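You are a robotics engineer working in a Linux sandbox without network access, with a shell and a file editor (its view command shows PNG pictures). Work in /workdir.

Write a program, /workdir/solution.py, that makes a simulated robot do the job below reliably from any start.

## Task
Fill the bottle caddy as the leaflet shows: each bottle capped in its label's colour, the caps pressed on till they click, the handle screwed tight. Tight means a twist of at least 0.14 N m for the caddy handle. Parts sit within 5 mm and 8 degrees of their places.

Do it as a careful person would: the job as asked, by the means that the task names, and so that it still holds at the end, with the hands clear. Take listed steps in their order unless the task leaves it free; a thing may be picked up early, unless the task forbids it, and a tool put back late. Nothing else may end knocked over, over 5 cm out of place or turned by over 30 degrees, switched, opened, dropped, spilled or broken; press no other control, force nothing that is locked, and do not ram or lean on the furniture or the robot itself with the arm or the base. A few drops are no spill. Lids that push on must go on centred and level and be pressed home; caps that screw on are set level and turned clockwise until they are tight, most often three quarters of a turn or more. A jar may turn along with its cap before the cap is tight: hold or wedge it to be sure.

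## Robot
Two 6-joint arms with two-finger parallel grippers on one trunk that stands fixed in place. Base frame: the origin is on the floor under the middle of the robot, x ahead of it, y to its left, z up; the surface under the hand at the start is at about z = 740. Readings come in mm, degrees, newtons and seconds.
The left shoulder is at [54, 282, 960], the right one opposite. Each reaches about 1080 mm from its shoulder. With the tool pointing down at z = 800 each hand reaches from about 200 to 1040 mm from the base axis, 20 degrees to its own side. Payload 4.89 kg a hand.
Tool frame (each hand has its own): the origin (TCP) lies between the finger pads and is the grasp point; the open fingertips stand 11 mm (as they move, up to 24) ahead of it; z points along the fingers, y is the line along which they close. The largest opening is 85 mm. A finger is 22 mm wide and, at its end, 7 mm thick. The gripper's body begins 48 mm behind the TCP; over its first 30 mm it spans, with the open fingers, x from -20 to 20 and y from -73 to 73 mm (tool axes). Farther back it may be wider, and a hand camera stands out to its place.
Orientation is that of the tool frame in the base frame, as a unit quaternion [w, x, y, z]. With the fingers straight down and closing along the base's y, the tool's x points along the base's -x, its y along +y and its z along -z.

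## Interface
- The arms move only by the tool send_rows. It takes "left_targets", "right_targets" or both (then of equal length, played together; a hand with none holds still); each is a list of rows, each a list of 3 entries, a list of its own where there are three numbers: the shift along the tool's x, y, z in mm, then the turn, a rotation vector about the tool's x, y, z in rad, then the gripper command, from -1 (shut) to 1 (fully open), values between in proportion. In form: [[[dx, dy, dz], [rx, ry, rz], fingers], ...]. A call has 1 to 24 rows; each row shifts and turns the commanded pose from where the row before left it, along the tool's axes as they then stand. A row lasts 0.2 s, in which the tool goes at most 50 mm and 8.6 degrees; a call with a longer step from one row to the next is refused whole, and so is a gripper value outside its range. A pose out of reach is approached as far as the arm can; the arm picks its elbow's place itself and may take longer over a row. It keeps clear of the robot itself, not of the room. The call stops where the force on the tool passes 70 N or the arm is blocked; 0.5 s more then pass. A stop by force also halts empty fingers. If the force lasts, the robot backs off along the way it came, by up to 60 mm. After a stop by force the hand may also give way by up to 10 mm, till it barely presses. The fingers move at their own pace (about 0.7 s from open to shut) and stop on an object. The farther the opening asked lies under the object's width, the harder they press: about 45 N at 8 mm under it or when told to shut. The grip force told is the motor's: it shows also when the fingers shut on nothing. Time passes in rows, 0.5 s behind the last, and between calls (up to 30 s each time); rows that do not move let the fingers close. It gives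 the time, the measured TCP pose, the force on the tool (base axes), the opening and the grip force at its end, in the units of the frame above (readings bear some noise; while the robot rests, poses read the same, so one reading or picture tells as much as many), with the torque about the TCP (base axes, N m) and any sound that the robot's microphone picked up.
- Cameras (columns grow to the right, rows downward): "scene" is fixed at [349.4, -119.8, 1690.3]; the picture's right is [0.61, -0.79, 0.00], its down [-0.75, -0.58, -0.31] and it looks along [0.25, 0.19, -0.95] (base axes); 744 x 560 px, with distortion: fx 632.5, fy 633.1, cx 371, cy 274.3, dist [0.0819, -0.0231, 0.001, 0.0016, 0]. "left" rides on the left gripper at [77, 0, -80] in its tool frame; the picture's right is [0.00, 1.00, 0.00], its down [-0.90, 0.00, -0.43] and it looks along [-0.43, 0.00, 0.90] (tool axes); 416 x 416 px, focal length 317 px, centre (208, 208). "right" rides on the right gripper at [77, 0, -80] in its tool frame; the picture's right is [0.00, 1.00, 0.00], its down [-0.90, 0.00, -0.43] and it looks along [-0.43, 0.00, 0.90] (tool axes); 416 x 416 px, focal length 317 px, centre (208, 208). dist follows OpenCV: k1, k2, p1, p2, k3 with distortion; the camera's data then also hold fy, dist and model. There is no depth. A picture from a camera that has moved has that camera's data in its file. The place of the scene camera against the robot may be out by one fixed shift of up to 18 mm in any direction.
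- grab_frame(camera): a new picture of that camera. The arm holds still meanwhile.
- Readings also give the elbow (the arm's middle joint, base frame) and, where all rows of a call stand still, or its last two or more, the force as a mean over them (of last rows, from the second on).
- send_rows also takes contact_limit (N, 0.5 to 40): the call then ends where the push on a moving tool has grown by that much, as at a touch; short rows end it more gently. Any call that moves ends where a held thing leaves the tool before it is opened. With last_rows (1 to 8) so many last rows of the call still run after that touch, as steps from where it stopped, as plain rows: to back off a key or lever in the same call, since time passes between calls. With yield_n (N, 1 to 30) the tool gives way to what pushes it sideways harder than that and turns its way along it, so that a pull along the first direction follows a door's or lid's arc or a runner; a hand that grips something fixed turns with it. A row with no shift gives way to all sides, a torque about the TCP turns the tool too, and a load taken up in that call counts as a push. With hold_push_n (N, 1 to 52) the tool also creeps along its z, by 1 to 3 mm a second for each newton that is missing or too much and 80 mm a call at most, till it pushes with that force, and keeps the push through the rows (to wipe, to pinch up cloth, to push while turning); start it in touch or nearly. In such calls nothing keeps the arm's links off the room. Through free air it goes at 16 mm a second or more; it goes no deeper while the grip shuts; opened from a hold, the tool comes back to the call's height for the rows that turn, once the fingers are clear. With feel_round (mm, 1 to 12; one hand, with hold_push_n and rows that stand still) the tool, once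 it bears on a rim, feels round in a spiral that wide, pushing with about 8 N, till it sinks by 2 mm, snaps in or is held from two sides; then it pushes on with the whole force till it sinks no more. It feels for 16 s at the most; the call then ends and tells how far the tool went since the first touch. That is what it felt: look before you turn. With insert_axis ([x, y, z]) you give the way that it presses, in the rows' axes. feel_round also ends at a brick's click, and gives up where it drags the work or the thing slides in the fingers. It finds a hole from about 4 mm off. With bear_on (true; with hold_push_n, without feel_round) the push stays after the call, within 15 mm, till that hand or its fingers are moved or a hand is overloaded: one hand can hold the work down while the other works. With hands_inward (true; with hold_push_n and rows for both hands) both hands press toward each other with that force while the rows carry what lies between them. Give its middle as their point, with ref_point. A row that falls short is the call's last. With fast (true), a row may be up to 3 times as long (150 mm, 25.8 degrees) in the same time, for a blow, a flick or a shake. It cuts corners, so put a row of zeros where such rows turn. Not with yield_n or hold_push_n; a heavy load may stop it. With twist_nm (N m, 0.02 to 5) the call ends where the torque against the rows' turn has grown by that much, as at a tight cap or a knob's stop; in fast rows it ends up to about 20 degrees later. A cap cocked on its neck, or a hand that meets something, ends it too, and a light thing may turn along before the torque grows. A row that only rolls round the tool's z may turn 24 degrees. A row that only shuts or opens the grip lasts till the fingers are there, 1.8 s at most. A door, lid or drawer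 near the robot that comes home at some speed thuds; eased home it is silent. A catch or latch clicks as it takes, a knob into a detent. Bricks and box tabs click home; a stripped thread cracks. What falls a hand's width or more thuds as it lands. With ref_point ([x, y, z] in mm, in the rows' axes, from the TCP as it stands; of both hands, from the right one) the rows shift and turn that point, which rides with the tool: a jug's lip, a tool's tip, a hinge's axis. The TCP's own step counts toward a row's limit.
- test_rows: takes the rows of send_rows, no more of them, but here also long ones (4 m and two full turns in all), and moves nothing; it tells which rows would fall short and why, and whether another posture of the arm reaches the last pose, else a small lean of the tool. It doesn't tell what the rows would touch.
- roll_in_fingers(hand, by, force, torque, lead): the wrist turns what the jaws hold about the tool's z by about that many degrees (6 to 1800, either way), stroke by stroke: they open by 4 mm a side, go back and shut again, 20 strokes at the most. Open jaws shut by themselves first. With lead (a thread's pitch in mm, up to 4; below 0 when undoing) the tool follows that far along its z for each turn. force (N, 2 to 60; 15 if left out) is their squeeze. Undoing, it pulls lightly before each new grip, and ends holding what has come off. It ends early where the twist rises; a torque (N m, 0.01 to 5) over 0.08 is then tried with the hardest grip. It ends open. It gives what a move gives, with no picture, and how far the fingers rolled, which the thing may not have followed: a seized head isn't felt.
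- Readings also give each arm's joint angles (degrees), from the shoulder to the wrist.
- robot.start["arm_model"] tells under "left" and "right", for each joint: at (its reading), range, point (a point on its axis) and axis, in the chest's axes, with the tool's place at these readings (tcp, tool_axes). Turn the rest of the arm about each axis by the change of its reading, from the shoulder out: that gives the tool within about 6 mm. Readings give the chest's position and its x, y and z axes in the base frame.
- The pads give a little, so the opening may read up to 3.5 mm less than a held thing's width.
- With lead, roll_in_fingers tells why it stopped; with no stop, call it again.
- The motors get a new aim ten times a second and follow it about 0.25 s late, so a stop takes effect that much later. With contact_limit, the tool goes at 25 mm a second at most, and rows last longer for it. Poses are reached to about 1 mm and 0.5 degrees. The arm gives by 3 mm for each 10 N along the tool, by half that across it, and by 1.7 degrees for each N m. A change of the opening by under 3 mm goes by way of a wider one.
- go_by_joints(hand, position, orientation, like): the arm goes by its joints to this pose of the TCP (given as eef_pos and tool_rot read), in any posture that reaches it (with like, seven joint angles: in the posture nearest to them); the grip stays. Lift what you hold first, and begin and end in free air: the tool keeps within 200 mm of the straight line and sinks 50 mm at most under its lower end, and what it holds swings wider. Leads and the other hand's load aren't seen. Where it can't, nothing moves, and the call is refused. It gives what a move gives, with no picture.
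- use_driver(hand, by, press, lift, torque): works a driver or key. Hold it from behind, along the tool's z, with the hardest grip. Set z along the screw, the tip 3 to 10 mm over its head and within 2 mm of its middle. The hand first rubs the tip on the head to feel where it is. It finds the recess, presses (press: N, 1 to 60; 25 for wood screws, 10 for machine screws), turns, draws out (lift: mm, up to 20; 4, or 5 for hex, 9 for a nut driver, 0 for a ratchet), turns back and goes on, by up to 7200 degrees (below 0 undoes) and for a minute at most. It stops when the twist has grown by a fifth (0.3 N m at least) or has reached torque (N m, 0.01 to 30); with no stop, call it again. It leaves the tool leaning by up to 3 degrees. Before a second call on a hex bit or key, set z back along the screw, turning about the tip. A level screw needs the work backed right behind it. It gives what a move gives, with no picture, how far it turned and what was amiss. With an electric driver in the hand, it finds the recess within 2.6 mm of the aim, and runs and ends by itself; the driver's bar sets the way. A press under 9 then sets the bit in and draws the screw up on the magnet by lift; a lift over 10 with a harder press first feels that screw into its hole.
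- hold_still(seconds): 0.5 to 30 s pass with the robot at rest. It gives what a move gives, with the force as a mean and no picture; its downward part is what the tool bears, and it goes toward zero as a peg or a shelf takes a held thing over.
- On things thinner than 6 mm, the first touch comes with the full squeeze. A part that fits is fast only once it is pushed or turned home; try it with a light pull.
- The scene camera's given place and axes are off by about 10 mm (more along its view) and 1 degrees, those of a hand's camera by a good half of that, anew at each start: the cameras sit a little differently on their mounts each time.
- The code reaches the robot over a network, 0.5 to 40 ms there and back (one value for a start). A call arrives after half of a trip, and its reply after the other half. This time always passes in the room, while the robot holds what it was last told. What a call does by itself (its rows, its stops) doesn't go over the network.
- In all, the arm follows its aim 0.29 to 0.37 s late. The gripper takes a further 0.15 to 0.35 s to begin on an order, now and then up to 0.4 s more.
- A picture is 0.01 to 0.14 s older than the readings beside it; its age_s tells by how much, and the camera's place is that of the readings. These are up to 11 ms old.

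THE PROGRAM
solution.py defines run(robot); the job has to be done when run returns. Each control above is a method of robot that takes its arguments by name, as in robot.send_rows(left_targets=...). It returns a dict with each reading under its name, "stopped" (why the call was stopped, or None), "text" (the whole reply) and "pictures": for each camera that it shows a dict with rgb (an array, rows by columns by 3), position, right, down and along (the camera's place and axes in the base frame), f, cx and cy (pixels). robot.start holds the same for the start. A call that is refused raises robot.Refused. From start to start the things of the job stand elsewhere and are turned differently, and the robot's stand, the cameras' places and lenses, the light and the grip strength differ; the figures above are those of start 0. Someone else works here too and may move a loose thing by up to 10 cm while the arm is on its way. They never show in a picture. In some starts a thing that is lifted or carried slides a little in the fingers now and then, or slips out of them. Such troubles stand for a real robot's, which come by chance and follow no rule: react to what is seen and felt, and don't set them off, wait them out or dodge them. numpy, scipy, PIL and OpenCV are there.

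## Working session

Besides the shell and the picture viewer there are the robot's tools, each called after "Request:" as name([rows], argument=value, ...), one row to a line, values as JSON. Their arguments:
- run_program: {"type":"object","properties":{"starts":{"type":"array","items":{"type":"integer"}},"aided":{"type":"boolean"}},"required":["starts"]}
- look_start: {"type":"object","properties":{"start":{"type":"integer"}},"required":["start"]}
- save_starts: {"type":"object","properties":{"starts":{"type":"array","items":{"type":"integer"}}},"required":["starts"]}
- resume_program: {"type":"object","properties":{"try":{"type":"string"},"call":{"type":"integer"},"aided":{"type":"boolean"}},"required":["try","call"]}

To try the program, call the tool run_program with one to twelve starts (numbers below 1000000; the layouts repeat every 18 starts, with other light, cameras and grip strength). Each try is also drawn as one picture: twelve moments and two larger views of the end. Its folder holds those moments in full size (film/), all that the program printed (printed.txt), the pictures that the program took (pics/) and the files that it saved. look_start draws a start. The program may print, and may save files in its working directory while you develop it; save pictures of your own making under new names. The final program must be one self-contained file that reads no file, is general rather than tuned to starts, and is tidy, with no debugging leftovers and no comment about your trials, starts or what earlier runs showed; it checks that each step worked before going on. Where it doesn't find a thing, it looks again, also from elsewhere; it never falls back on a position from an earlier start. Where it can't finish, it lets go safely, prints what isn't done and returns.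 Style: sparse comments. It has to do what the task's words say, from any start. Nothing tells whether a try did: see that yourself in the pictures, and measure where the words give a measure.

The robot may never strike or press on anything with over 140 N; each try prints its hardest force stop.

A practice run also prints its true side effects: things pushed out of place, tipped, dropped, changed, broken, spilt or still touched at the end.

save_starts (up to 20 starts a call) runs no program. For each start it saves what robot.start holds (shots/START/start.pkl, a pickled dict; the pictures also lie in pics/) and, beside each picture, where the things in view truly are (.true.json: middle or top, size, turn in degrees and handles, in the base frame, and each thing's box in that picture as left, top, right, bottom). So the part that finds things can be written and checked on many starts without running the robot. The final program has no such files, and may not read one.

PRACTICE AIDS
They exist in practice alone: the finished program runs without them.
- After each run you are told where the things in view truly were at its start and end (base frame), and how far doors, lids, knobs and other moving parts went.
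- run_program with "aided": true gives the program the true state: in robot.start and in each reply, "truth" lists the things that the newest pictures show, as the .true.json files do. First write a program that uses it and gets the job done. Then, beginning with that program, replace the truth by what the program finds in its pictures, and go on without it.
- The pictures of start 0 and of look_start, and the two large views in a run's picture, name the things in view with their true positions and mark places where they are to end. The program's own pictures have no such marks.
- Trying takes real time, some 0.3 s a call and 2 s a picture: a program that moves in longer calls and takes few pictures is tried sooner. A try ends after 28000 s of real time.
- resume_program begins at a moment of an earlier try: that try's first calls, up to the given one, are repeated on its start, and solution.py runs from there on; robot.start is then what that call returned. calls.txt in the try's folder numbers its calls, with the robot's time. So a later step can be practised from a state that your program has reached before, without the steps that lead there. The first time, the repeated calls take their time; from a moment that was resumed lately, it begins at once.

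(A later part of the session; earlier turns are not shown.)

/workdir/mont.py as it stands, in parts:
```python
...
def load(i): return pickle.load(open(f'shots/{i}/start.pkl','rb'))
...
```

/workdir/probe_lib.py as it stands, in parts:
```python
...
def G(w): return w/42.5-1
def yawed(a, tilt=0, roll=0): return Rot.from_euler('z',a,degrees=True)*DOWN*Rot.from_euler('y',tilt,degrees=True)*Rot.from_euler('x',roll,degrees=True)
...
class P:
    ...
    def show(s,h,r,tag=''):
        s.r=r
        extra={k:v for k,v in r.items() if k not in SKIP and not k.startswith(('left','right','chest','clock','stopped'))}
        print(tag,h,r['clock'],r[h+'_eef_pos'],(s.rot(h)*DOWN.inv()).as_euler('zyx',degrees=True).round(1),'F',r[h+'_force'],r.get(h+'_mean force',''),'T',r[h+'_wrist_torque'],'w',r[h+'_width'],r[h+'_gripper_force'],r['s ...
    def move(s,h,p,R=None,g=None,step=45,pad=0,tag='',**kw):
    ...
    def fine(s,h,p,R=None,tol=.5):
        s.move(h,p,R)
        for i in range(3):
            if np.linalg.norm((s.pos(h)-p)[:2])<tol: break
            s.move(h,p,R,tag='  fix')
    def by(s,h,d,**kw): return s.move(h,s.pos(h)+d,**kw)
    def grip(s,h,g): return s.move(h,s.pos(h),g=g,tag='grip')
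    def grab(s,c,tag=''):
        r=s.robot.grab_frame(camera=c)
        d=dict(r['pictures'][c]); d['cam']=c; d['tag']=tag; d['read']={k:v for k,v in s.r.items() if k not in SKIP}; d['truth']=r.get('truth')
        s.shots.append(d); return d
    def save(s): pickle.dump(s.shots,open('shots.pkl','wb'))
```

View /workdir/v/a.png

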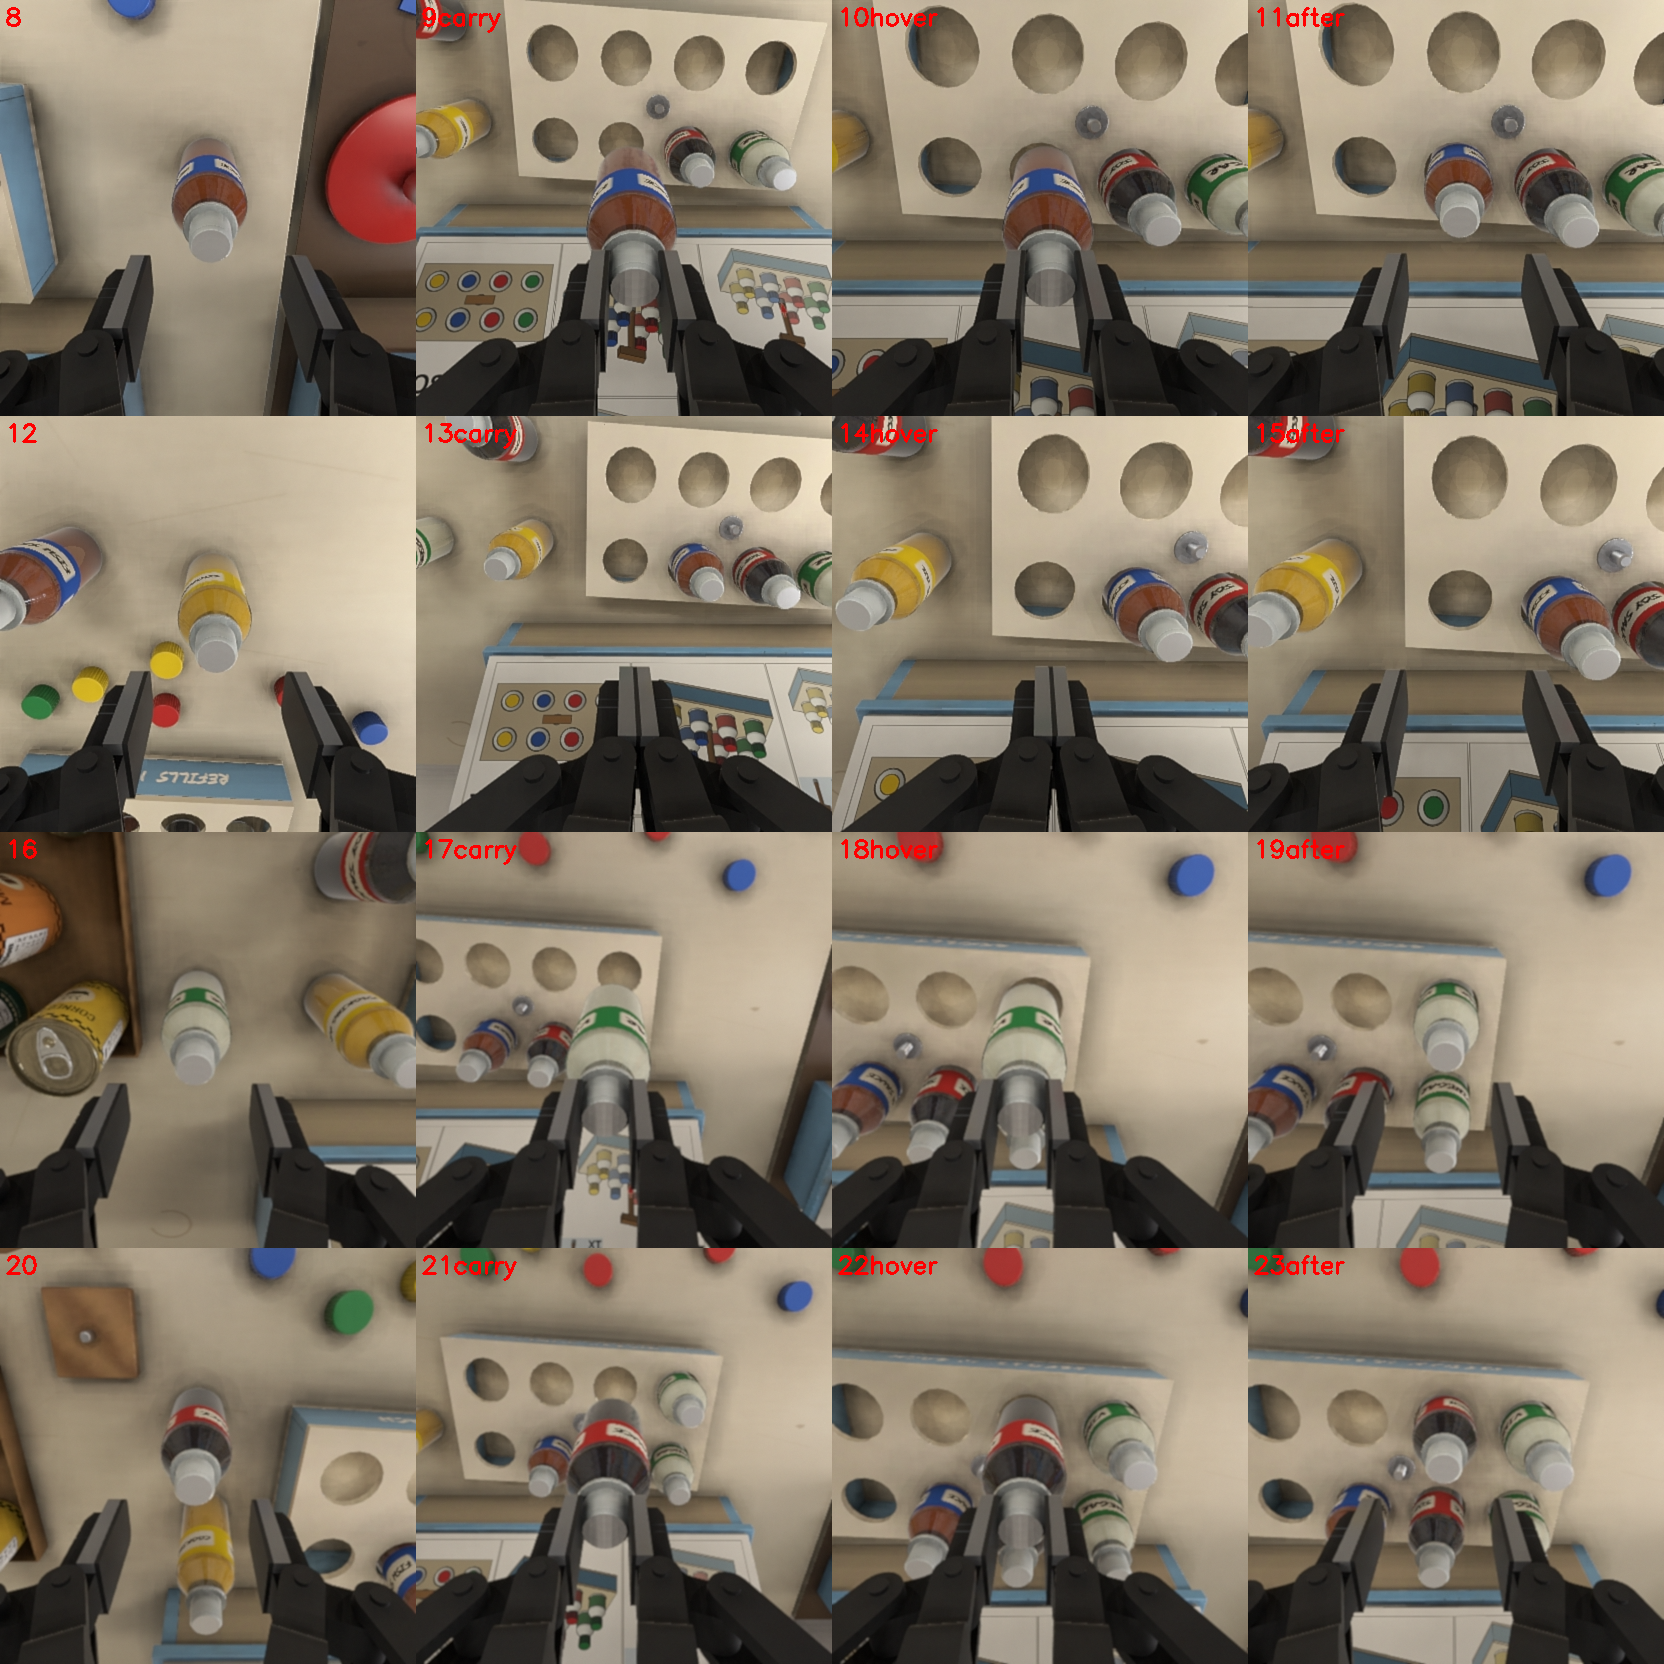

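```bash
cd /workdir; grep "held thing" runs/006_start0/printed.txt; cat probe_lib.py > solution.py; cat >> solution.py <<'E'
def run(robot):
    p=P(robot)
    c=np.array([680.1,-5.5]); a=np.radians(-3); Rm=np.array([[np.cos(a),-np.sin(a)],[np.sin(a),np.cos(a)]])
    hole=lambda col,row: c+Rm@[38*row,96-64*col]
    h='right'; xy=(410,56)
    p.move(h,[*xy,1020],yawed(0),g=G(50)); p.move(h,[*xy,905]); p.fine(h,[*xy,872],yawed(0)); p.grip(h,-1)
    p.move(h,[*xy,1020]); t=hole(3,1); p.move(h,[*t,1020],yawed(0)); p.fine(h,[*t,932],yawed(0))
    p.by(h,[0,0,-62],step=5,contact_limit=6,tag='INSERT'); p.grip(h,G(45)); p.by(h,[0,0,100])
    jobs=[('right',(529,-105),(647,91),(0,0)),('right',(537,11),(642,30),(1.5,0)),('right',(495,-163),(638,-36),(0,2.5)),('right',(508,-55),(636,-98),(-3.5,0))]
    for h,xy,t,off in jobs:
        print('=====',xy,off)
        xy=np.array(xy,float); t=np.array(t,float)+[0,.4]
        p.move(h,[*xy,950],yawed(0),g=G(45))
        p.move(h,[*xy,800],yawed(0)); p.fine(h,[*xy,770],yawed(0)); p.grab(h,'pre'); p.grip(h,-1); p.grab(h,'held')
        p.move(h,[*xy,950]); p.move(h,[*t,950],yawed(0)); p.grab(h,'carry')
        p.move(h,[*t,920],yawed(0)); p.grab(h,'carry')
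        p.fine(h,[*(t+off),904],yawed(0)); p.grab(h,'hover')
        p.by(h,[0,0,-22],step=2,contact_limit=4,tag='TOUCH'); p.grab(h,'touch')
        for k in range(8):
            r=p.by(h,[0,0,-2],pad=1,tag='push')
            if r[h+'_force'][2]>48: break
        print(r['text'])
        p.grab(h,'pushed')
        p.grip(h,G(45)); p.by(h,[0,0,50]); p.grab(h,'after'); p.by(h,[0,0,30])
    p.save()
E
```

```text
 left 68.6 [406.8, 57.7, 1019.5] [ 0.  -0.1  0.1] F [0.7, 0.4, -0.3]  T [0.02, 0.0, -0.02] w 0.3 35.2 stopped in row 4 (left hand): the held thing left the tool; the commanded pose is now the measured one 
```

Request:
resume_program(try="006_start0", call=148, aided=true)

```text
start 0: the program ran to its end; ended at 288 s after 135 calls; force stops 0; side effects: none; picture: runs/007_start0/film.png
truly, at the start (base frame, mm): bottle caddy middle [680.0, -6.0, 775.0], turned -93.0 degrees; small vinegar bottle middle [634.0, 174.0, 801.0], turned 166.0 degrees; small vinegar bottle middle [700.0, -313.0, 801.0], turned 92.0 degrees; small soy sauce bottle middle [605.0, -210.0, 801.0], turned 110.0 degrees; small soy sauce bottle middle [589.0, 278.0, 801.0], turned -104.0 degrees; small fish sauce bottle middle [669.0, 259.0, 801.0], turned 99.0 degrees; small fish sauce bottle middle [391.0, -52.0, 801.0], turned 166.0 degrees; small cooking oil bottle middle [408.0, 55.0, 801.0], turned 58.0 degrees; small cooking oil bottle middle [702.0, -204.0, 801.0], turned -124.0 degrees; bottle cap middle [496.0, 283.0, 749.0], turned -119.0 degrees; bottle cap middle [529.0, -105.0, 749.0], turned 157.0 degrees; bottle cap middle [516.0, 128.0, 749.0], turned 172.0 degrees; bottle cap middle [537.0, 11.0, 749.0], turned 9.0 degrees; bottle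 cap middle [495.0, -163.0, 749.0], turned -73.0 degrees; bottle cap middle [558.0, 211.0, 749.0], turned 161.0 degrees; bottle cap middle [508.0, -55.0, 749.0], turned -95.0 degrees
truly, at the end (base frame, mm): bottle caddy middle [680.0, -6.0, 775.0], turned -93.0 degrees; small vinegar bottle middle [724.0, 87.0, 809.0], turned 166.0 degrees; small vinegar bottle middle [647.0, 91.0, 809.0], turned 92.0 degrees; small soy sauce bottle middle [644.0, 30.0, 809.0], turned 110.0 degrees; small soy sauce bottle middle [721.0, 23.0, 809.0], turned -104.0 degrees; small fish sauce bottle middle [716.0, -38.0, 809.0], turned 99.0 degrees; small fish sauce bottle middle [639.0, -34.0, 809.0], turned 166.0 degrees; small cooking oil bottle middle [712.0, -105.0, 809.0], turned 49.0 degrees; small cooking oil bottle middle [636.0, -98.0, 809.0], turned -123.0 degrees; bottle cap middle [496.0, 283.0, 749.0], turned -119.0 degrees; bottle cap middle [647.0, 91.0, 863.0], turned 156.0 degrees; bottle cap middle [516.0, 128.0, 749.0], turned 172.0 degrees; bottle cap middle [644.0, 30.0, 863.0], turned 8.0 degrees; bottle cap middle [639.0, -34.0, 863.0], turned -74.0 degrees; bottle cap middle [558.0, 211.0, 749.0], turned 161.0 degrees; bottle cap middle [636.0, -98.0, 863.0], turned -106.0 degrees
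97.0, 904.3] [-0.3 -0.   0.2] F [0.1, -0.3, -0.8]  T [0.02, -0.01, 0.0] w 27.3 44.4  
  fix right 275.2 [633.0, -98.0, 904.5] [0.3 0.  0.2] F [-0.4, 0.6, 0.1]  T [-0.02, 0.0, 0.02] w 27.3 44.9  
TOUCH right 276.9 [633.6, -98.3, 898.0] [0.3 0.  0.2] F [0.6, -0.1, 1.1]  T [0.04, -0.02, 0.01] w 27.3 44.7 stopped in row 6 (right hand): the force on the tool changed by as much as was asked; the commanded pose now lies on the row's line, as far along as the tool got 
push right 277.9 [633.8, -98.3, 897.8] [ 0.3 -0.1  0.2] F [0.5, -0.8, 4.4]  T [0.0, -0.04, -0.03] w 27.3 45.3  
push right 278.9 [634.0, -98.4, 897.6] [ 0.3 -0.1  0. ] F [-0.5, 1.4, 8.5]  T [0.01, -0.06, 0.01] w 27.3 44.4  
push right 279.9 [634.9, -98.1, 897.6] [ 0.2 -0.3 -0.1] F [-1.7, -0.5, 12.7]  T [-0.03, -0.11, 0.01] w 27.3 44.0  
push right 280.9 [634.7, -97.8, 897.4] [ 0.2 -0.5 -0.1] F [-0.3, -0.7, 16.6]  T [-0.06, -0.17, -0.02] w 27.3 44.9  
push right 281.9 [633.5, -98.1, 887.3] [ 0.2  0.2 -0.1] F [1.1, -0.8, -0.1]  T [-0.03, -0.01, 0.02] w 27.3 44.8  
push right 282.9 [633.7, -98.0, 885.3] [ 0.3  0.2 -0.1] F [0.1, -0.4, -0.3]  T [-0.01, 0.0, 0.0] w 27.3 45.1  
push right 283.9 [633.8, -98.0, 883.9] [ 0.3  0.1 -0.1] F [0.9, 0.0, 2.0]  T [0.03, -0.04, 0.02] w 27.3 45.3  
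push right 284.9 [634.5, -98.0, 882.5] [ 0.2 -0.1 -0.1] F [2.8, -0.3, 1.4]  T [0.01, -0.16, 0.02] w 27.3 45.6  {'heard': 'snap'}
clock: 284.9
left_eef_pos: [450.2, 347.5, 1080.2]
left_tool_rot: [-0.001, 0.001, 1.0, 0.001]
left_force: [-0.5, 0.1, 0.1]
left_wrist_torque: [-0.01, -0.01, 0.01]
left_width: 45.3
left_gripper_force: 0.2
left_joint angles: [-9.1, -15.7, 0.0, 112.5, 96.7, 90.1, -9.2]
left_elbow: [-51.7, 397.2, 1369.0]
right_eef_pos: [634.5, -98.0, 882.5]
right_tool_rot: [0.001, -0.002, 1.0, -0.001]
right_force: [2.8, -0.3, 1.4]
right_wrist_torque: [0.01, -0.16, 0.02]
right_width: 27.3
right_gripper_force: 45.6
right_joint angles: [17.6, 29.7, 0.0, 91.8, 121.6, 90.1, 17.3]
right_elbow: [259.5, -350.2, 1328.9]
right joints allow a turn about the tool's z of: [150.0, -190.0]
chest position: [0.1, -0.0, 959.8]
chest axes: [[1.0, 0.0, 0.0], [0.0, 1.0, 0.0], [0.0, 0.0, 1.0]]
heard: snap
grip right 286.4 [633.1, -98.1, 881.6] [ 0.2  0.2 -0. ] F [0.1, -0.5, 0.2] [1.2, -0.1, 0.79] T [0.02, -0.02, 0.02] w 44.8 0.0  
 right 287.3 [632.8, -98.1, 931.2] [ 0.2  0.2 -0. ] F [-0.6, 0.4, -0.2]  T [0.02, 0.0, -0.01] w 44.8 0.1  
 right 288.2 [634.2, -98.0, 961.8] [ 0.2  0.2 -0. ] F [0.5, -0.3, 0.3]  T [0.0, 0.02, -0.01] w 44.8 0.0
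```

```bash
cd /workdir; grep -E "^(=====|TOUCH|push|grip)" runs/007_start0/printed.txt | sed 's/stopped in row.*got//' | cut -c1-170; python3 - <<'E'
import pickle,cv2,numpy as np
sh=pickle.load(open('runs/007_start0/shots.pkl','rb'))
ims=[cv2.putText(s['rgb'].copy(),str(i)+s['tag'],(5,25),0,.8,(255,0,0),2) for i,s in enumerate(sh)]
print(len(ims)); ims+=[ims[0]*0]*8
cv2.imwrite('v/a.png',np.vstack([np.hstack(ims[i:i+4]) for i in (8,12,28)])[...,::-1])
E
```

```text
grip right 171.2 [409.9, 55.9, 872.1] [ 0.   0.  -0.1] F [0.0, 0.0, -0.1] [0.03, 0.05, -0.02] T [-0.07, 0.04, 0.02] w 20.0 44.7  
grip right 181.8 [713.6, -101.9, 879.7] [ 0.  -0.1  0.3] F [0.0, 0.0, 0.9] [-0.04, 0.11, -0.13] T [0.0, -0.01, 0.03] w 44.6 0.1  
===== (529, -105) (0, 0)
grip right 188.8 [529.2, -104.8, 769.6] [0.1 0.1 0.2] F [0.0, -0.4, 0.0] [0.0, -0.02, -0.04] T [0.02, 0.0, 0.01] w 27.3 44.8  
TOUCH right 197.8 [647.6, 90.4, 883.6] [0.1 0.  0.3] F [0.4, -1.0, -1.1]  T [0.0, 0.02, 0.01] w 27.3 45.6  {'heard': 'snap'}
push right 198.8 [647.7, 90.5, 883.5] [0.1 0.  0.3] F [0.9, 0.7, 1.8]  T [0.0, 0.04, 0.03] w 27.3 44.9  
push right 199.8 [647.3, 90.3, 883.6] [ 0.1 -0.2  0.3] F [1.1, 1.0, 6.6]  T [0.01, 0.02, 0.0] w 27.3 44.5  
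push right 200.8 [647.7, 90.6, 883.5] [ 0.1 -0.1  0.3] F [-0.7, -0.5, 9.8]  T [-0.05, 0.09, 0.02] w 27.3 44.7  
push right 201.8 [647.9, 90.8, 883.5] [0.1 0.  0.2] F [-0.2, -1.1, 13.6]  T [-0.1, 0.14, 0.01] w 27.3 44.9  
push right 202.8 [647.8, 90.6, 883.4] [ 0.1 -0.2  0.3] F [-1.0, -0.9, 18.0]  T [-0.1, 0.09, 0.01] w 27.3 44.7  
push right 203.8 [648.4, 91.0, 883.4] [ 0.1 -0.1  0.2] F [-1.4, -1.6, 21.2]  T [-0.13, 0.19, -0.01] w 27.3 44.7  
push right 204.8 [648.2, 91.1, 883.4] [ 0.1 -0.3  0.2] F [-1.3, -2.1, 25.1]  T [-0.12, 0.17, 0.01] w 27.3 44.9  
push right 205.8 [648.5, 91.0, 883.3] [ 0.1 -0.5  0.5] F [-2.2, -1.4, 28.8]  T [-0.15, 0.11, 0.01] w 27.3 44.8  
grip right 207.4 [648.8, 91.2, 882.6] [ 0.1 -0.5  0.3] F [0.0, -0.5, -0.2] [-0.21, -0.12, 1.12] T [-0.01, 0.0, 0.0] w 45.0 0.1  
===== (537, 11) (1.5, 0)
grip right 215.0 [537.0, 11.3, 769.2] [ 0.1 -0.5 -0.1] F [0.5, -0.3, 0.1] [0.05, -0.15, 0.11] T [-0.01, 0.02, -0.04] w 27.2 45.1  
TOUCH right 223.4 [644.6, 29.9, 883.0] [0.1 0.1 0.1] F [-0.3, 0.3, 0.0]  T [-0.01, -0.02, -0.03] w 27.2 45.1  {'heard': 'snap'}
push right 224.4 [644.6, 30.0, 883.0] [0.1 0.1 0.1] F [-0.4, -1.0, 3.4]  T [0.0, 0.0, -0.04] w 27.2 45.3  
push right 225.4 [644.6, 30.0, 883.0] [0.1 0.  0.1] F [-1.0, -1.1, 6.0]  T [-0.03, 0.06, 0.02] w 27.2 43.9  
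push right 226.4 [644.6, 30.1, 882.9] [0.2 0.  0.1] F [-1.5, -1.3, 10.2]  T [-0.07, 0.11, 0.0] w 27.2 45.2  
push right 227.4 [645.1, 29.8, 883.0] [0.2 0.1 0.2] F [-3.5, 0.2, 13.9]  T [-0.07, 0.17, -0.01] w 27.2 44.6  
push right 228.4 [645.1, 30.0, 882.9] [0.2 0.1 0.1] F [-3.9, -1.5, 18.0]  T [-0.1, 0.14, -0.01] w 27.2 45.2  
push right 229.4 [645.1, 30.1, 882.7] [0.2 0.  0.1] F [-4.4, -3.4, 24.0]  T [-0.15, 0.24, 0.05] w 27.2 45.2  
push right 230.4 [644.8, 30.0, 882.6] [ 0.2 -0.2  0.1] F [-3.7, -2.1, 27.0]  T [-0.12, 0.13, 0.02] w 27.2 44.6  
push right 231.4 [644.7, 29.9, 882.6] [ 0.2 -0.3  0.2] F [-4.7, -1.7, 29.1]  T [-0.11, 0.17, 0.02] w 27.2 44.6  
grip right 233.0 [644.8, 30.1, 881.7] [ 0.2 -0.5  0.1] F [-0.5, 0.2, -1.0] [-0.1, -0.26, 0.61] T [0.03, -0.02, 0.02] w 44.6 0.1  
===== (495, -163) (0, 2.5)
grip right 241.0 [495.4, -163.0, 770.5] [ 0.1 -0.3 -0.2] F [0.5, 0.2, 0.4] [0.04, -0.07, 0.41] T [0.03, 0.01, 0.01] w 27.1 44.9  
TOUCH right 251.4 [639.8, -34.7, 884.1] [-0.2  0.1  0.1] F [-0.6, -0.5, 0.4]  T [-0.04, -0.05, 0.01] w 27.1 44.5  {'heard': 'snap'}
push right 252.4 [639.8, -34.6, 884.1] [-0.2  0.1  0.1] F [-0.7, -0.4, 3.9]  T [-0.04, 0.04, 0.0] w 27.1 44.4  
push right 253.4 [640.0, -34.5, 884.1] [-0.2  0.1  0.1] F [-2.0, -0.1, 8.8]  T [-0.08, 0.04, 0.01] w 27.1 44.8  
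push right 254.4 [640.1, -34.4, 884.1] [-0.2  0.1  0.1] F [-1.3, -0.5, 12.2]  T [-0.07, 0.1, -0.01] w 27.1 44.4  
push right 255.4 [640.3, -34.3, 884.1] [-0.2  0.1  0.1] F [-3.2, -2.1, 16.5]  T [-0.12, 0.15, -0.02] w 27.1 45.1  
push right 256.4 [640.5, -33.9, 884.0] [-0.2  0.1  0. ] F [-3.0, -2.5, 21.1]  T [-0.18, 0.16, -0.02] w 27.1 45.1  
push right 257.4 [641.0, -33.7, 884.0] [-0.2 -0.   0.1] F [-3.6, -1.9, 24.8]  T [-0.14, 0.13, -0.01] w 27.1 45.0  
push right 258.4 [640.9, -33.8, 884.0] [-0.2 -0.2  0.2] F [-4.0, -1.7, 28.9]  T [-0.09, 0.16, 0.01] w 27.1 45.0  
push right 259.4 [641.9, -33.6, 883.8] [-0.2 -0.2  0.2] F [-3.7, -1.6, 30.9]  T [-0.12, 0.17, 0.01] w 27.1 44.4  
grip right 261.1 [642.5, -33.0, 883.0] [-0.2 -0.2  0.1] F [-0.9, -0.4, 0.9] [-0.31, -0.04, 0.71] T [-0.05, -0.01, 0.04] w 44.7 0.0  
===== (508, -55) (-3.5, 0)
grip right 268.0 [508.1, -54.8, 768.9] [ 0.2  0.1 -0. ] F [-0.2, -0.2, -0.2] [0.2, -0.01, 0.05] T [0.01, 0.01, -0.01] w 27.3 45.0  
TOUCH right 276.9 [633.6, -98.3, 898.0] [0.3 0.  0.2] F [0.6, -0.1, 1.1]  T [0.04, -0.02, 0.01] w 27.3 44.7  
push right 277.9 [633.8, -98.3, 897.8] [ 0.3 -0.1  0.2] F [0.5, -0.8, 4.4]  T [0.0, -0.04, -0.03] w 27.3 45.3  
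push right 278.9 [634.0, -98.4, 897.6] [ 0.3 -0.1  0. ] F [-0.5, 1.4, 8.5]  T [0.01, -0.06, 0.01] w 27.3 44.4  
push right 279.9 [634.9, -98.1, 897.6] [ 0.2 -0.3 -0.1] F [-1.7, -0.5, 12.7]  T [-0.03, -0.11, 0.01] w 27.3 44.0  
push right 280.9 [634.7, -97.8, 897.4] [ 0.2 -0.5 -0.1] F [-0.3, -0.7, 16.6]  T [-0.06, -0.17, -0.02] w 27.3 44.9  
push right 281.9 [633.5, -98.1, 887.3] [ 0.2  0.2 -0.1] F [1.1, -0.8, -0.1]  T [-0.03, -0.01, 0.02] w 27.3 44.8  
push right 282.9 [633.7, -98.0, 885.3] [ 0.3  0.2 -0.1] F [0.1, -0.4, -0.3]  T [-0.01, 0.0, 0.0] w 27.3 45.1  
push right 283.9 [633.8, -98.0, 883.9] [ 0.3  0.1 -0.1] F [0.9, 0.0, 2.0]  T [0.03, -0.04, 0.02] w 27.3 45.3  
push right 284.9 [634.5, -98.0, 882.5] [ 0.2 -0.1 -0.1] F [2.8, -0.3, 1.4]  T [0.01, -0.16, 0.02] w 27.3 45.6  {'heard': 'snap'}
grip right 286.4 [633.1, -98.1, 881.6] [ 0.2  0.2 -0. ] F [0.1, -0.5, 0.2] [1.2, -0.1, 0.79] T [0.02, -0.02, 0.02] w 44.8 0.0  
32
```

View /workdir/v/a.png

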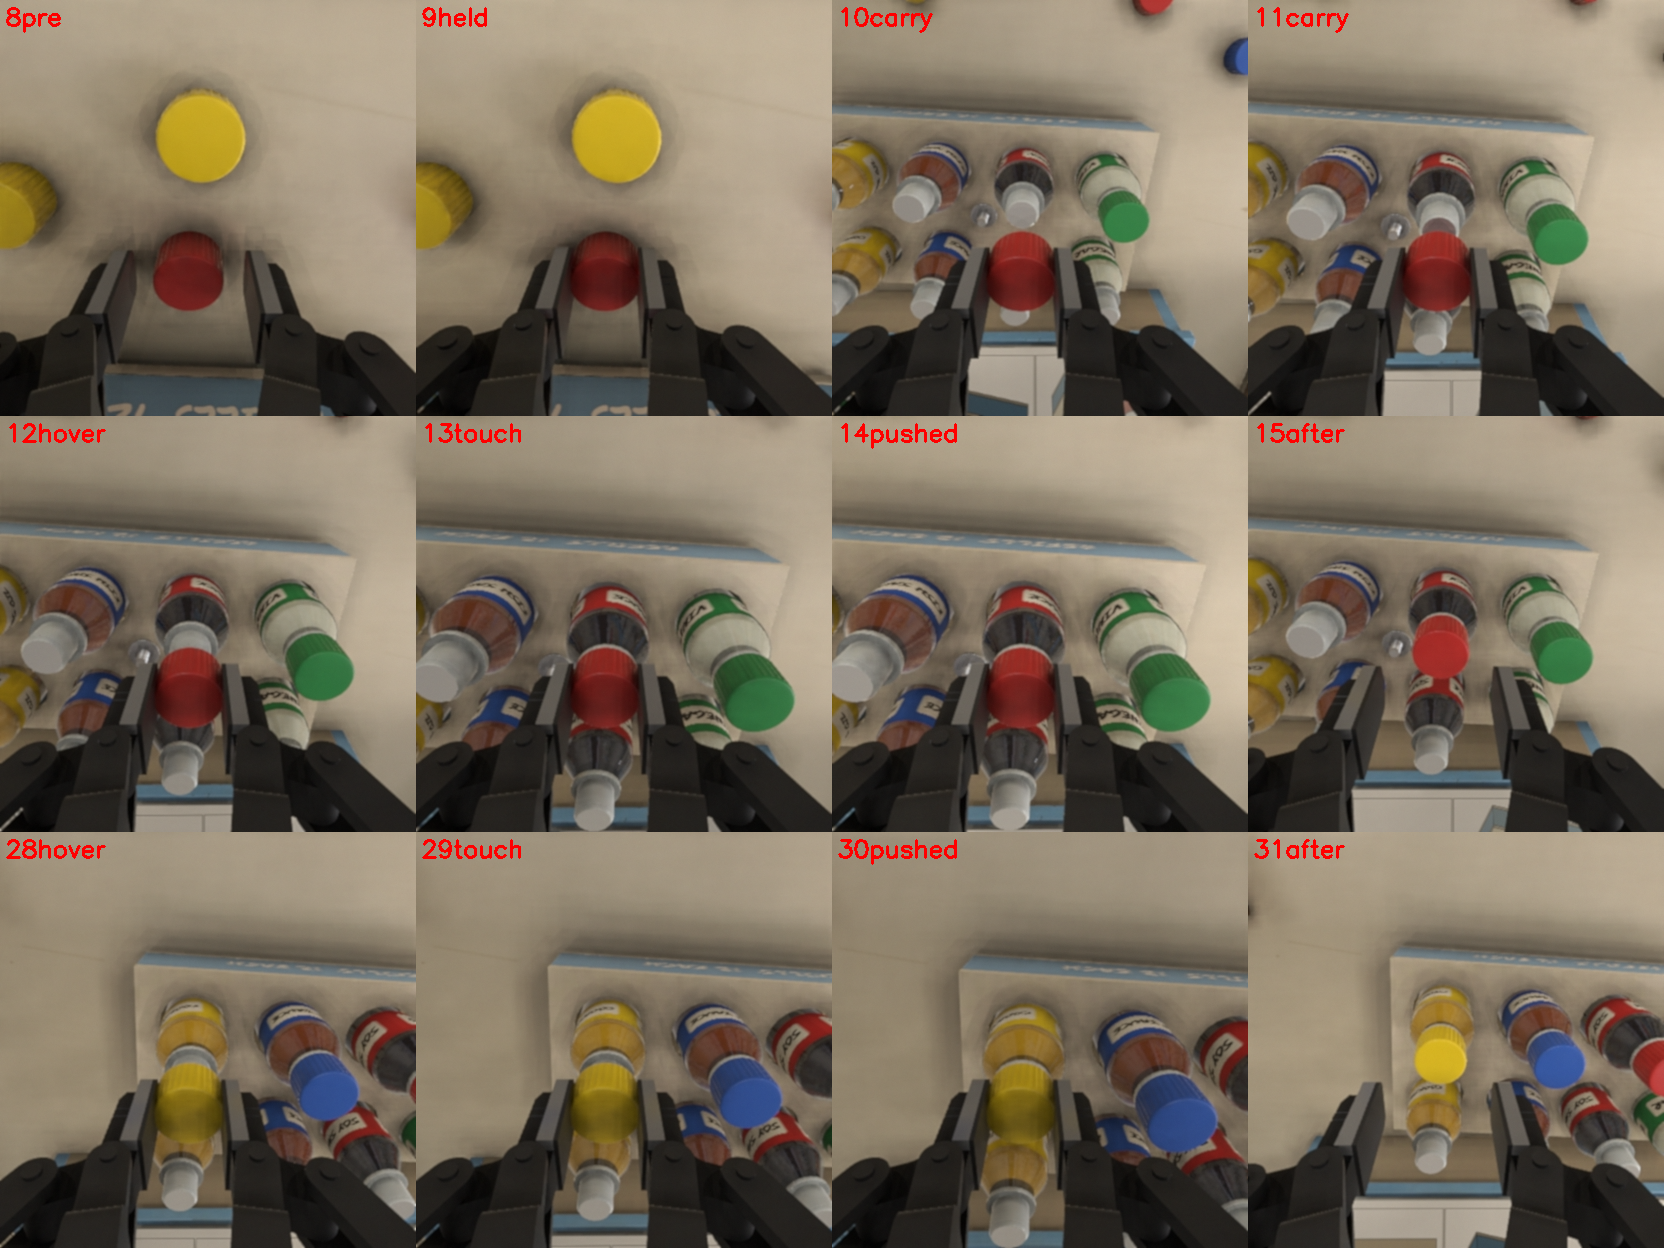

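```bash
cd /workdir; tail -2 runs/007_start0/calls.txt; cat probe_lib.py > solution.py; cat >> solution.py <<'E'
def run(robot):
    p=P(robot); h='right'
    c=np.array([680.1,-5.5]); xy=(480.3,-284)
    p.by(h,[0,0,60])
    p.move(h,[*xy,1020],yawed(13.5),g=G(50)); p.move(h,[*xy,905]); p.grab(h,'pre'); p.fine(h,[*xy,874],yawed(13.5)); p.grab(h,'pre'); p.grip(h,-1); p.grab(h,'held')
    p.move(h,[*xy,1040]); p.grab(h,'held'); p.move(h,[*c,1040],yawed(90)); p.grab(h,'carry')
    p.move(h,[*c,970]); p.grab(h,'carry')
    p.fine(h,[*c,949],yawed(90)); p.grab(h,'hover')
    p.by(h,[0,0,-20],step=2,contact_limit=4,tag='TOUCH'); p.grab(h,'touch')
    print(p.r['text'])
    for s in range(6):
        for k in range(6):
            r=robot.send_rows(right_targets=[[[0,0,0],[0,0,np.radians(7.5)],-1]]*4,hold_push_n=5,twist_nm=.25); p.show(h,r,'turn')
            if r['stopped']: break
        print(r['text']); p.grab(h,'turned')
        if r['stopped']: break
        p.grip(h,1)
        r=robot.send_rows(right_targets=[[[0,0,0],[0,0,np.radians(-22.5)],1]]*8); p.show(h,r,'back')
        p.grip(h,-1)
    p.show(h,robot.hold_still(seconds=1),'still')
    p.grip(h,G(50)); p.by(h,[0,0,80]); p.grab(h,'after')
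    p.save()
E
```

```text
282 287.4 s grab_frame
283 288.2 s send_rows
```

Request:
resume_program(try="007_start0", call=283, aided=true)

```text
start 0: the program ran to its end; ended at 399 s after 85 calls; force stops 0; side effects: none; picture: runs/008_start0/film.png
truly, at the start (base frame, mm): bottle caddy middle [680.0, -6.0, 775.0], turned -93.0 degrees; small vinegar bottle middle [634.0, 174.0, 801.0], turned 166.0 degrees; small vinegar bottle middle [700.0, -313.0, 801.0], turned 92.0 degrees; small soy sauce bottle middle [605.0, -210.0, 801.0], turned 110.0 degrees; small soy sauce bottle middle [589.0, 278.0, 801.0], turned -104.0 degrees; small fish sauce bottle middle [669.0, 259.0, 801.0], turned 99.0 degrees; small fish sauce bottle middle [391.0, -52.0, 801.0], turned 166.0 degrees; small cooking oil bottle middle [408.0, 55.0, 801.0], turned 58.0 degrees; small cooking oil bottle middle [702.0, -204.0, 801.0], turned -124.0 degrees; bottle cap middle [496.0, 283.0, 749.0], turned -119.0 degrees; bottle cap middle [529.0, -105.0, 749.0], turned 157.0 degrees; bottle cap middle [516.0, 128.0, 749.0], turned 172.0 degrees; bottle cap middle [537.0, 11.0, 749.0], turned 9.0 degrees; bottle cap middle [495.0, -163.0, 749.0], turned -73.0 degrees; bottle cap middle [558.0, 211.0, 749.0], turned 161.0 degrees; bottle cap middle [508.0, -55.0, 749.0], turned -95.0 degrees
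truly, at the end (base frame, mm): bottle caddy middle [680.0, -6.0, 775.0], turned -93.0 degrees; small vinegar bottle middle [723.0, 87.0, 809.0], turned 166.0 degrees; small vinegar bottle middle [647.0, 91.0, 809.0], turned 92.0 degrees; small soy sauce bottle middle [644.0, 29.0, 809.0], turned 110.0 degrees; small soy sauce bottle middle [721.0, 23.0, 809.0], turned -104.0 degrees; small fish sauce bottle middle [715.0, -38.0, 809.0], turned 99.0 degrees; small fish sauce bottle middle [640.0, -34.0, 809.0], turned 166.0 degrees; small cooking oil bottle middle [712.0, -105.0, 809.0], turned 49.0 degrees; small cooking oil bottle middle [636.0, -99.0, 809.0], turned -123.0 degrees; bottle cap middle [496.0, 283.0, 749.0], turned -119.0 degrees; bottle cap middle [647.0, 91.0, 863.0], turned 156.0 degrees; bottle cap middle [516.0, 128.0, 749.0], turned 172.0 degrees; bottle cap middle [644.0, 29.0, 863.0], turned 9.0 degrees; bottle cap middle [640.0, -34.0, 863.0], turned -73.0 degrees; bottle cap middle [558.0, 211.0, 749.0], turned 161.0 degrees; bottle cap middle [636.0, -99.0, 863.0], turned -96.0 degrees
   0.2] F [-0.3, 0.6, 1.1] [-0.19, 0.15, 0.86] T [-0.02, 0.01, -0.01] w 85.3 0.2  
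back right 377.4 [680.0, -6.6, 919.6] [90.3  0.2  0.2] F [-0.1, 0.9, -0.4]  T [0.01, -0.01, 0.02] w 85.3 0.0  
grip right 379.6 [679.9, -6.9, 919.8] [90.1  0.1  0.2] F [-0.5, 0.0, 0.2] [-0.16, -0.17, 0.27] T [0.05, 0.03, 0.01] w 16.9 44.8  
turn right 381.0 [679.5, -6.8, 919.7] [60.1  0.1  0.1] F [-1.2, 0.5, 4.3]  T [-0.01, 0.03, 0.04] w 16.9 45.2  
turn right 382.4 [679.0, -6.4, 919.4] [30.3 -0.1  0.1] F [-2.9, 1.8, 4.2]  T [-0.04, -0.01, 0.04] w 16.9 44.8  
turn right 383.9 [678.9, -6.0, 919.3] [ 0.2 -0.1  0.1] F [-2.2, 1.6, 6.2]  T [-0.03, 0.06, 0.03] w 16.9 45.0  
turn right 385.3 [679.1, -5.6, 919.2] [-29.7  -0.1   0.1] F [-2.1, 1.5, 3.9]  T [0.01, 0.02, 0.01] w 16.9 44.6  
turn right 386.7 [679.4, -5.4, 919.1] [-59.8  -0.1   0.1] F [-1.2, 7.3, 5.9]  T [-0.31, -0.11, 0.03] w 16.9 44.3  
turn right 388.2 [679.7, -5.2, 919.3] [-89.7  -0.2   0. ] F [0.0, 3.8, 6.3]  T [-0.1, 0.03, 0.0] w 16.9 44.7  
clock: 388.2
left_eef_pos: [450.4, 347.7, 1080.5]
left_tool_rot: [-0.001, 0.001, 1.0, 0.001]
left_force: [-0.4, 0.0, -0.2]
left_wrist_torque: [0.01, 0.02, 0.01]
left_width: 45.3
left_gripper_force: 0.0
left_joint angles: [-9.1, -15.7, 0.0, 112.5, 96.7, 90.1, -9.2]
left_elbow: [-51.7, 397.2, 1369.0]
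right_eef_pos: [679.7, -5.2, 919.3]
right_tool_rot: [0.001, 0.705, 0.709, 0.001]
right_force: [0.0, 3.8, 6.3]
right_wrist_torque: [-0.1, 0.03, 0.0]
right_width: 16.9
right_gripper_force: 44.7
right_joint angles: [23.4, 38.4, 0.0, 71.3, 109.9, 90.0, 113.1]
right_elbow: [298.7, -309.1, 1293.0]
right joints allow a turn about the tool's z of: [60.0, -280.0]
chest position: [-0.2, -0.1, 959.7]
chest axes: [[1.0, 0.0, 0.0001], [0.0, 1.0, -0.0001], [-0.0001, 0.0001, 1.0]]
grip right 390.4 [679.7, -5.2, 919.3] [-89.8  -0.2   0. ] F [0.1, 0.8, -0.2] [0.13, 0.16, 0.15] T [0.0, -0.02, 0.01] w 84.8 0.2  
back right 392.6 [679.7, -6.6, 916.5] [90.3  0.3  0.2] F [0.6, -0.7, -0.6]  T [-0.02, 0.0, 0.0] w 84.8 0.1  
grip right 394.6 [679.9, -6.8, 916.8] [90.2  0.2  0.3] F [-0.2, 0.7, 0.9] [0.13, 0.16, 0.04] T [0.05, 0.0, -0.03] w 16.8 44.6  
still right 396.1 [679.9, -6.8, 916.8] [90.2  0.2  0.3] F [-0.7, 0.4, 0.4] [-0.03, 0.1, 0.28] T [0.02, -0.02, 0.0] w 16.8 44.5  
grip right 397.5 [679.9, -6.8, 916.8] [90.2  0.2  0.3] F [-0.2, -0.2, -0.6] [0.01, -0.13, -0.03] T [0.0, 0.0, -0.01] w 50.3 0.1  
 right 398.5 [678.8, -6.0, 997.4] [90.2  0.2  0.3] F [-0.1, 0.5, -0.4]  T [-0.03, 0.0, 0.02] w 50.3 0.0
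```

```bash
cd /workdir; grep -E "^(TOUCH|turn|grip|back|heard|  fix)" runs/008_start0/printed.txt | sed 's/stopped in row.*got//' | cut -c1-170; python3 - <<'E'
import pickle,cv2,numpy as np
sh=pickle.load(open('runs/008_start0/shots.pkl','rb'))
ims=[cv2.putText(s['rgb'].copy(),str(i)+s['tag'],(5,25),0,.8,(255,0,0),2) for i,s in enumerate(sh)]
print(len(ims)); ims=ims[:8]+ims[-4:]
cv2.imwrite('v/a.png',np.vstack([np.hstack(ims[i:i+4]) for i in (0,4,8)])[...,::-1])
E
```

```text
grip right 296.4 [480.8, -283.9, 873.7] [13.3  0.1 -0.2] F [-0.6, 0.4, 0.4] [0.13, -0.14, 0.08] T [0.03, 0.02, 0.02] w 16.9 44.8  
  fix right 303.1 [679.5, -4.9, 948.8] [90.   0.   0.2] F [0.6, -1.1, 0.0]  T [0.0, 0.0, 0.0] w 16.9 44.8  
  fix right 303.9 [679.7, -4.6, 949.4] [90.   0.1 -0.6] F [-0.2, -0.2, -0.3]  T [0.0, -0.04, -0.01] w 16.9 44.8  
  fix right 304.7 [679.5, -6.4, 949.6] [90.   0.   0.2] F [-0.1, 0.5, -0.5]  T [0.01, -0.01, -0.01] w 16.9 44.8  
TOUCH right 306.1 [679.5, -6.4, 944.8] [90.   0.   0.2] F [0.7, -0.5, 0.2]  T [0.0, -0.03, 0.0] w 16.9 45.0  
turn right 307.6 [679.6, -6.2, 940.4] [60.3 -0.3  0.3] F [1.2, 1.5, -1.0]  T [0.12, -0.15, -0.02] w 16.9 44.8  
turn right 309.0 [680.3, -5.2, 935.9] [30.1 -0.4  0.1] F [2.1, 1.2, 5.5]  T [-0.03, 0.04, 0.03] w 16.9 44.8  
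turn right 310.4 [680.4, -5.7, 935.7] [ 0.  -0.3  0.1] F [2.8, 2.5, 3.5]  T [-0.29, -0.13, 0.04] w 16.9 44.4  
turn right 311.8 [680.4, -6.2, 935.7] [-30.1  -0.3  -0.1] F [1.2, 2.5, 3.7]  T [-0.26, -0.12, 0.05] w 16.9 44.2  
turn right 313.2 [680.2, -6.4, 935.6] [-59.9  -0.2  -0.1] F [-0.4, -0.4, 6.8]  T [-0.22, -0.09, 0.05] w 16.9 45.0  
turn right 314.6 [679.9, -6.5, 935.5] [-89.7  -0.   -0.2] F [-0.5, -0.1, 4.5]  T [-0.22, -0.11, 0.01] w 16.9 44.7  
grip right 316.8 [679.7, -6.7, 935.2] [-89.8  -0.1  -0.2] F [-1.1, -0.6, 0.1] [0.04, 0.06, 0.25] T [0.0, -0.01, 0.02] w 85.1 0.1  
back right 319.0 [679.4, -6.4, 932.8] [90.3  0.3  0.2] F [0.2, -0.4, -0.6]  T [0.0, 0.01, 0.02] w 85.1 0.0  
grip right 320.8 [679.6, -6.2, 932.7] [90.2  0.2  0.2] F [0.6, -0.3, -0.6] [0.41, 0.06, 0.22] T [0.01, -0.04, 0.0] w 16.9 45.0  
turn right 322.2 [679.4, -6.1, 932.6] [60.1  0.   0.3] F [-0.7, -0.4, 4.3]  T [-0.05, 0.04, 0.07] w 16.9 45.1  
turn right 323.6 [679.2, -6.0, 932.5] [30.  -0.1  0.3] F [0.0, -0.5, 5.7]  T [-0.04, 0.09, 0.05] w 16.9 45.0  
turn right 324.9 [679.2, -5.9, 932.4] [ 0.5 -0.2  0.3] F [-1.6, 1.0, 6.6]  T [-0.03, 0.06, 0.02] w 16.9 44.8  
turn right 326.4 [679.5, -5.9, 932.1] [-29.7  -0.3   0.1] F [-1.9, 1.1, 6.1]  T [-0.08, 0.05, 0.02] w 16.9 44.6  
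turn right 327.7 [679.7, -5.7, 932.0] [-59.7  -0.3  -0. ] F [-2.0, 0.6, 6.1]  T [-0.28, -0.1, 0.04] w 16.9 44.6  
turn right 329.1 [679.8, -5.7, 931.9] [-89.7  -0.2  -0.1] F [0.7, 2.8, 5.3]  T [-0.31, -0.08, -0.01] w 16.9 45.0  
grip right 331.2 [679.7, -5.6, 931.8] [-89.8  -0.2  -0.1] F [0.9, -0.3, 0.1] [-0.01, 0.17, 0.19] T [0.0, -0.02, 0.0] w 85.4 0.0  
back right 333.4 [679.4, -6.8, 929.5] [90.4 -0.2  0.1] F [-0.3, -0.3, -0.4]  T [0.0, 0.01, -0.02] w 85.4 0.1  
grip right 335.2 [679.6, -6.7, 929.5] [90.2 -0.3  0.2] F [0.5, 0.0, 0.7] [0.63, -0.24, 0.17] T [-0.01, -0.04, 0.01] w 16.6 45.1  
turn right 336.6 [679.3, -6.6, 929.4] [60.3 -0.1  0.1] F [-0.1, -1.3, 6.0]  T [-0.05, 0.08, 0.07] w 16.6 44.1  
turn right 338.0 [679.1, -6.3, 929.3] [30.3 -0.1  0. ] F [0.0, -1.2, 6.4]  T [-0.19, -0.06, 0.0] w 16.6 45.2  
turn right 339.4 [679.0, -5.9, 929.1] [ 0.  -0.1 -0. ] F [-1.1, 1.7, 6.2]  T [-0.05, 0.02, 0.04] w 16.6 44.3  
turn right 340.8 [679.1, -5.5, 929.0] [-29.7  -0.1  -0. ] F [-1.5, 1.4, 6.8]  T [-0.07, 0.07, 0.03] w 16.6 45.0  
turn right 342.2 [679.3, -5.4, 929.1] [-60.   -0.1  -0.1] F [2.4, 4.0, 3.1]  T [-0.06, 0.04, 0.05] w 16.6 44.8  
turn right 343.6 [679.7, -5.3, 929.0] [-89.9   0.   -0. ] F [0.8, 3.8, 4.9]  T [-0.31, -0.1, 0.02] w 16.6 44.8  
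grip right 345.8 [679.7, -5.1, 928.9] [-89.9  -0.   -0.2] F [-0.1, 0.5, 0.3] [0.09, 0.25, 0.14] T [-0.01, 0.01, -0.02] w 85.0 0.0  
back right 348.0 [679.5, -6.2, 925.8] [90.3  0.2  0.2] F [0.7, 0.4, 0.2]  T [-0.04, 0.02, 0.02] w 85.0 0.1  
grip right 349.6 [679.7, -6.2, 925.8] [90.3  0.1  0.2] F [0.7, 0.4, -0.8] [0.43, 0.13, -0.22] T [-0.01, -0.08, -0.02] w 17.0 44.5  
turn right 351.0 [679.6, -6.2, 925.7] [60.1  0.   0.3] F [-1.0, -1.1, 5.7]  T [-0.03, 0.04, 0.03] w 17.0 45.0  
turn right 352.4 [679.3, -6.0, 925.6] [30.2 -0.1  0.1] F [0.0, 0.5, 4.7]  T [-0.02, 0.03, -0.01] w 17.0 44.9  
turn right 353.8 [679.2, -5.8, 925.5] [-0.1 -0.2  0.1] F [0.4, 0.3, 3.9]  T [-0.05, 0.07, 0.02] w 17.0 44.9  
turn right 355.2 [679.4, -5.7, 925.4] [-29.8  -0.3   0.1] F [0.2, 0.0, 4.2]  T [-0.25, -0.1, 0.04] w 17.0 44.8  
turn right 356.6 [679.5, -5.4, 925.3] [-59.9  -0.1  -0.1] F [0.0, -0.8, 4.1]  T [-0.22, -0.11, 0.05] w 17.0 44.7  
turn right 358.0 [679.6, -5.3, 925.2] [-89.8  -0.1  -0.1] F [2.5, 1.2, 4.9]  T [-0.29, -0.05, 0.02] w 17.0 44.9  
grip right 360.2 [679.6, -5.2, 925.1] [-89.8  -0.1  -0.2] F [0.0, -0.2, -0.8] [-0.1, 0.21, 0.25] T [-0.01, 0.0, 0.03] w 85.2 0.0  
back right 362.4 [680.2, -6.1, 922.3] [90.   0.3  0.2] F [0.6, -1.0, -1.2]  T [0.03, -0.02, 0.02] w 85.2 0.0  
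grip right 365.0 [679.9, -6.3, 922.7] [90.   0.2  0.3] F [-1.2, 0.2, -0.4] [0.08, 0.16, 0.07] T [0.0, -0.03, 0.03] w 16.8 44.9  
turn right 366.4 [679.7, -6.3, 922.6] [59.9  0.1  0.4] F [-0.4, -0.7, 4.4]  T [-0.02, 0.01, 0.0] w 16.8 45.0  
turn right 367.8 [679.4, -6.1, 922.3] [30.3 -0.2  0.3] F [0.2, -0.4, 6.5]  T [-0.02, 0.06, 0.02] w 16.8 44.7  
turn right 369.2 [679.3, -5.9, 922.2] [ 0.5 -0.2  0.2] F [-0.7, 0.0, 6.9]  T [-0.03, 0.09, 0.04] w 16.8 45.1  
turn right 370.6 [679.4, -5.8, 922.1] [-29.7  -0.3   0.1] F [-0.2, 0.4, 5.9]  T [-0.24, -0.1, 0.05] w 16.8 45.0  
turn right 372.0 [679.6, -5.6, 922.0] [-59.6  -0.3  -0. ] F [-0.1, 0.4, 4.4]  T [-0.23, -0.08, 0.0] w 16.8 44.6  
turn right 373.4 [679.8, -5.6, 921.9] [-89.8  -0.2  -0.2] F [-0.5, -0.8, 3.6]  T [-0.26, -0.11, 0.02] w 16.8 44.8  
grip right 375.2 [679.8, -5.7, 919.9] [-89.8   0.2   0.2] F [-0.3, 0.6, 1.1] [-0.19, 0.15, 0.86] T [-0.02, 0.01, -0.01] w 85.3 0.2  
back right 377.4 [680.0, -6.6, 919.6] [90.3  0.2  0.2] F [-0.1, 0.9, -0.4]  T [0.01, -0.01, 0.02] w 85.3 0.0  
grip right 379.6 [679.9, -6.9, 919.8] [90.1  0.1  0.2] F [-0.5, 0.0, 0.2] [-0.16, -0.17, 0.27] T [0.05, 0.03, 0.01] w 16.9 44.8  
turn right 381.0 [679.5, -6.8, 919.7] [60.1  0.1  0.1] F [-1.2, 0.5, 4.3]  T [-0.01, 0.03, 0.04] w 16.9 45.2  
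turn right 382.4 [679.0, -6.4, 919.4] [30.3 -0.1  0.1] F [-2.9, 1.8, 4.2]  T [-0.04, -0.01, 0.04] w 16.9 44.8  
turn right 383.9 [678.9, -6.0, 919.3] [ 0.2 -0.1  0.1] F [-2.2, 1.6, 6.2]  T [-0.03, 0.06, 0.03] w 16.9 45.0  
turn right 385.3 [679.1, -5.6, 919.2] [-29.7  -0.1   0.1] F [-2.1, 1.5, 3.9]  T [0.01, 0.02, 0.01] w 16.9 44.6  
turn right 386.7 [679.4, -5.4, 919.1] [-59.8  -0.1   0.1] F [-1.2, 7.3, 5.9]  T [-0.31, -0.11, 0.03] w 16.9 44.3  
turn right 388.2 [679.7, -5.2, 919.3] [-89.7  -0.2   0. ] F [0.0, 3.8, 6.3]  T [-0.1, 0.03, 0.0] w 16.9 44.7  
grip right 390.4 [679.7, -5.2, 919.3] [-89.8  -0.2   0. ] F [0.1, 0.8, -0.2] [0.13, 0.16, 0.15] T [0.0, -0.02, 0.01] w 84.8 0.2  
back right 392.6 [679.7, -6.6, 916.5] [90.3  0.3  0.2] F [0.6, -0.7, -0.6]  T [-0.02, 0.0, 0.0] w 84.8 0.1  
grip right 394.6 [679.9, -6.8, 916.8] [90.2  0.2  0.3] F [-0.2, 0.7, 0.9] [0.13, 0.16, 0.04] T [0.05, 0.0, -0.03] w 16.8 44.6  
grip right 397.5 [679.9, -6.8, 916.8] [90.2  0.2  0.3] F [-0.2, -0.2, -0.6] [0.01, -0.13, -0.03] T [0.0, 0.0, -0.01] w 50.3 0.1  
15
```

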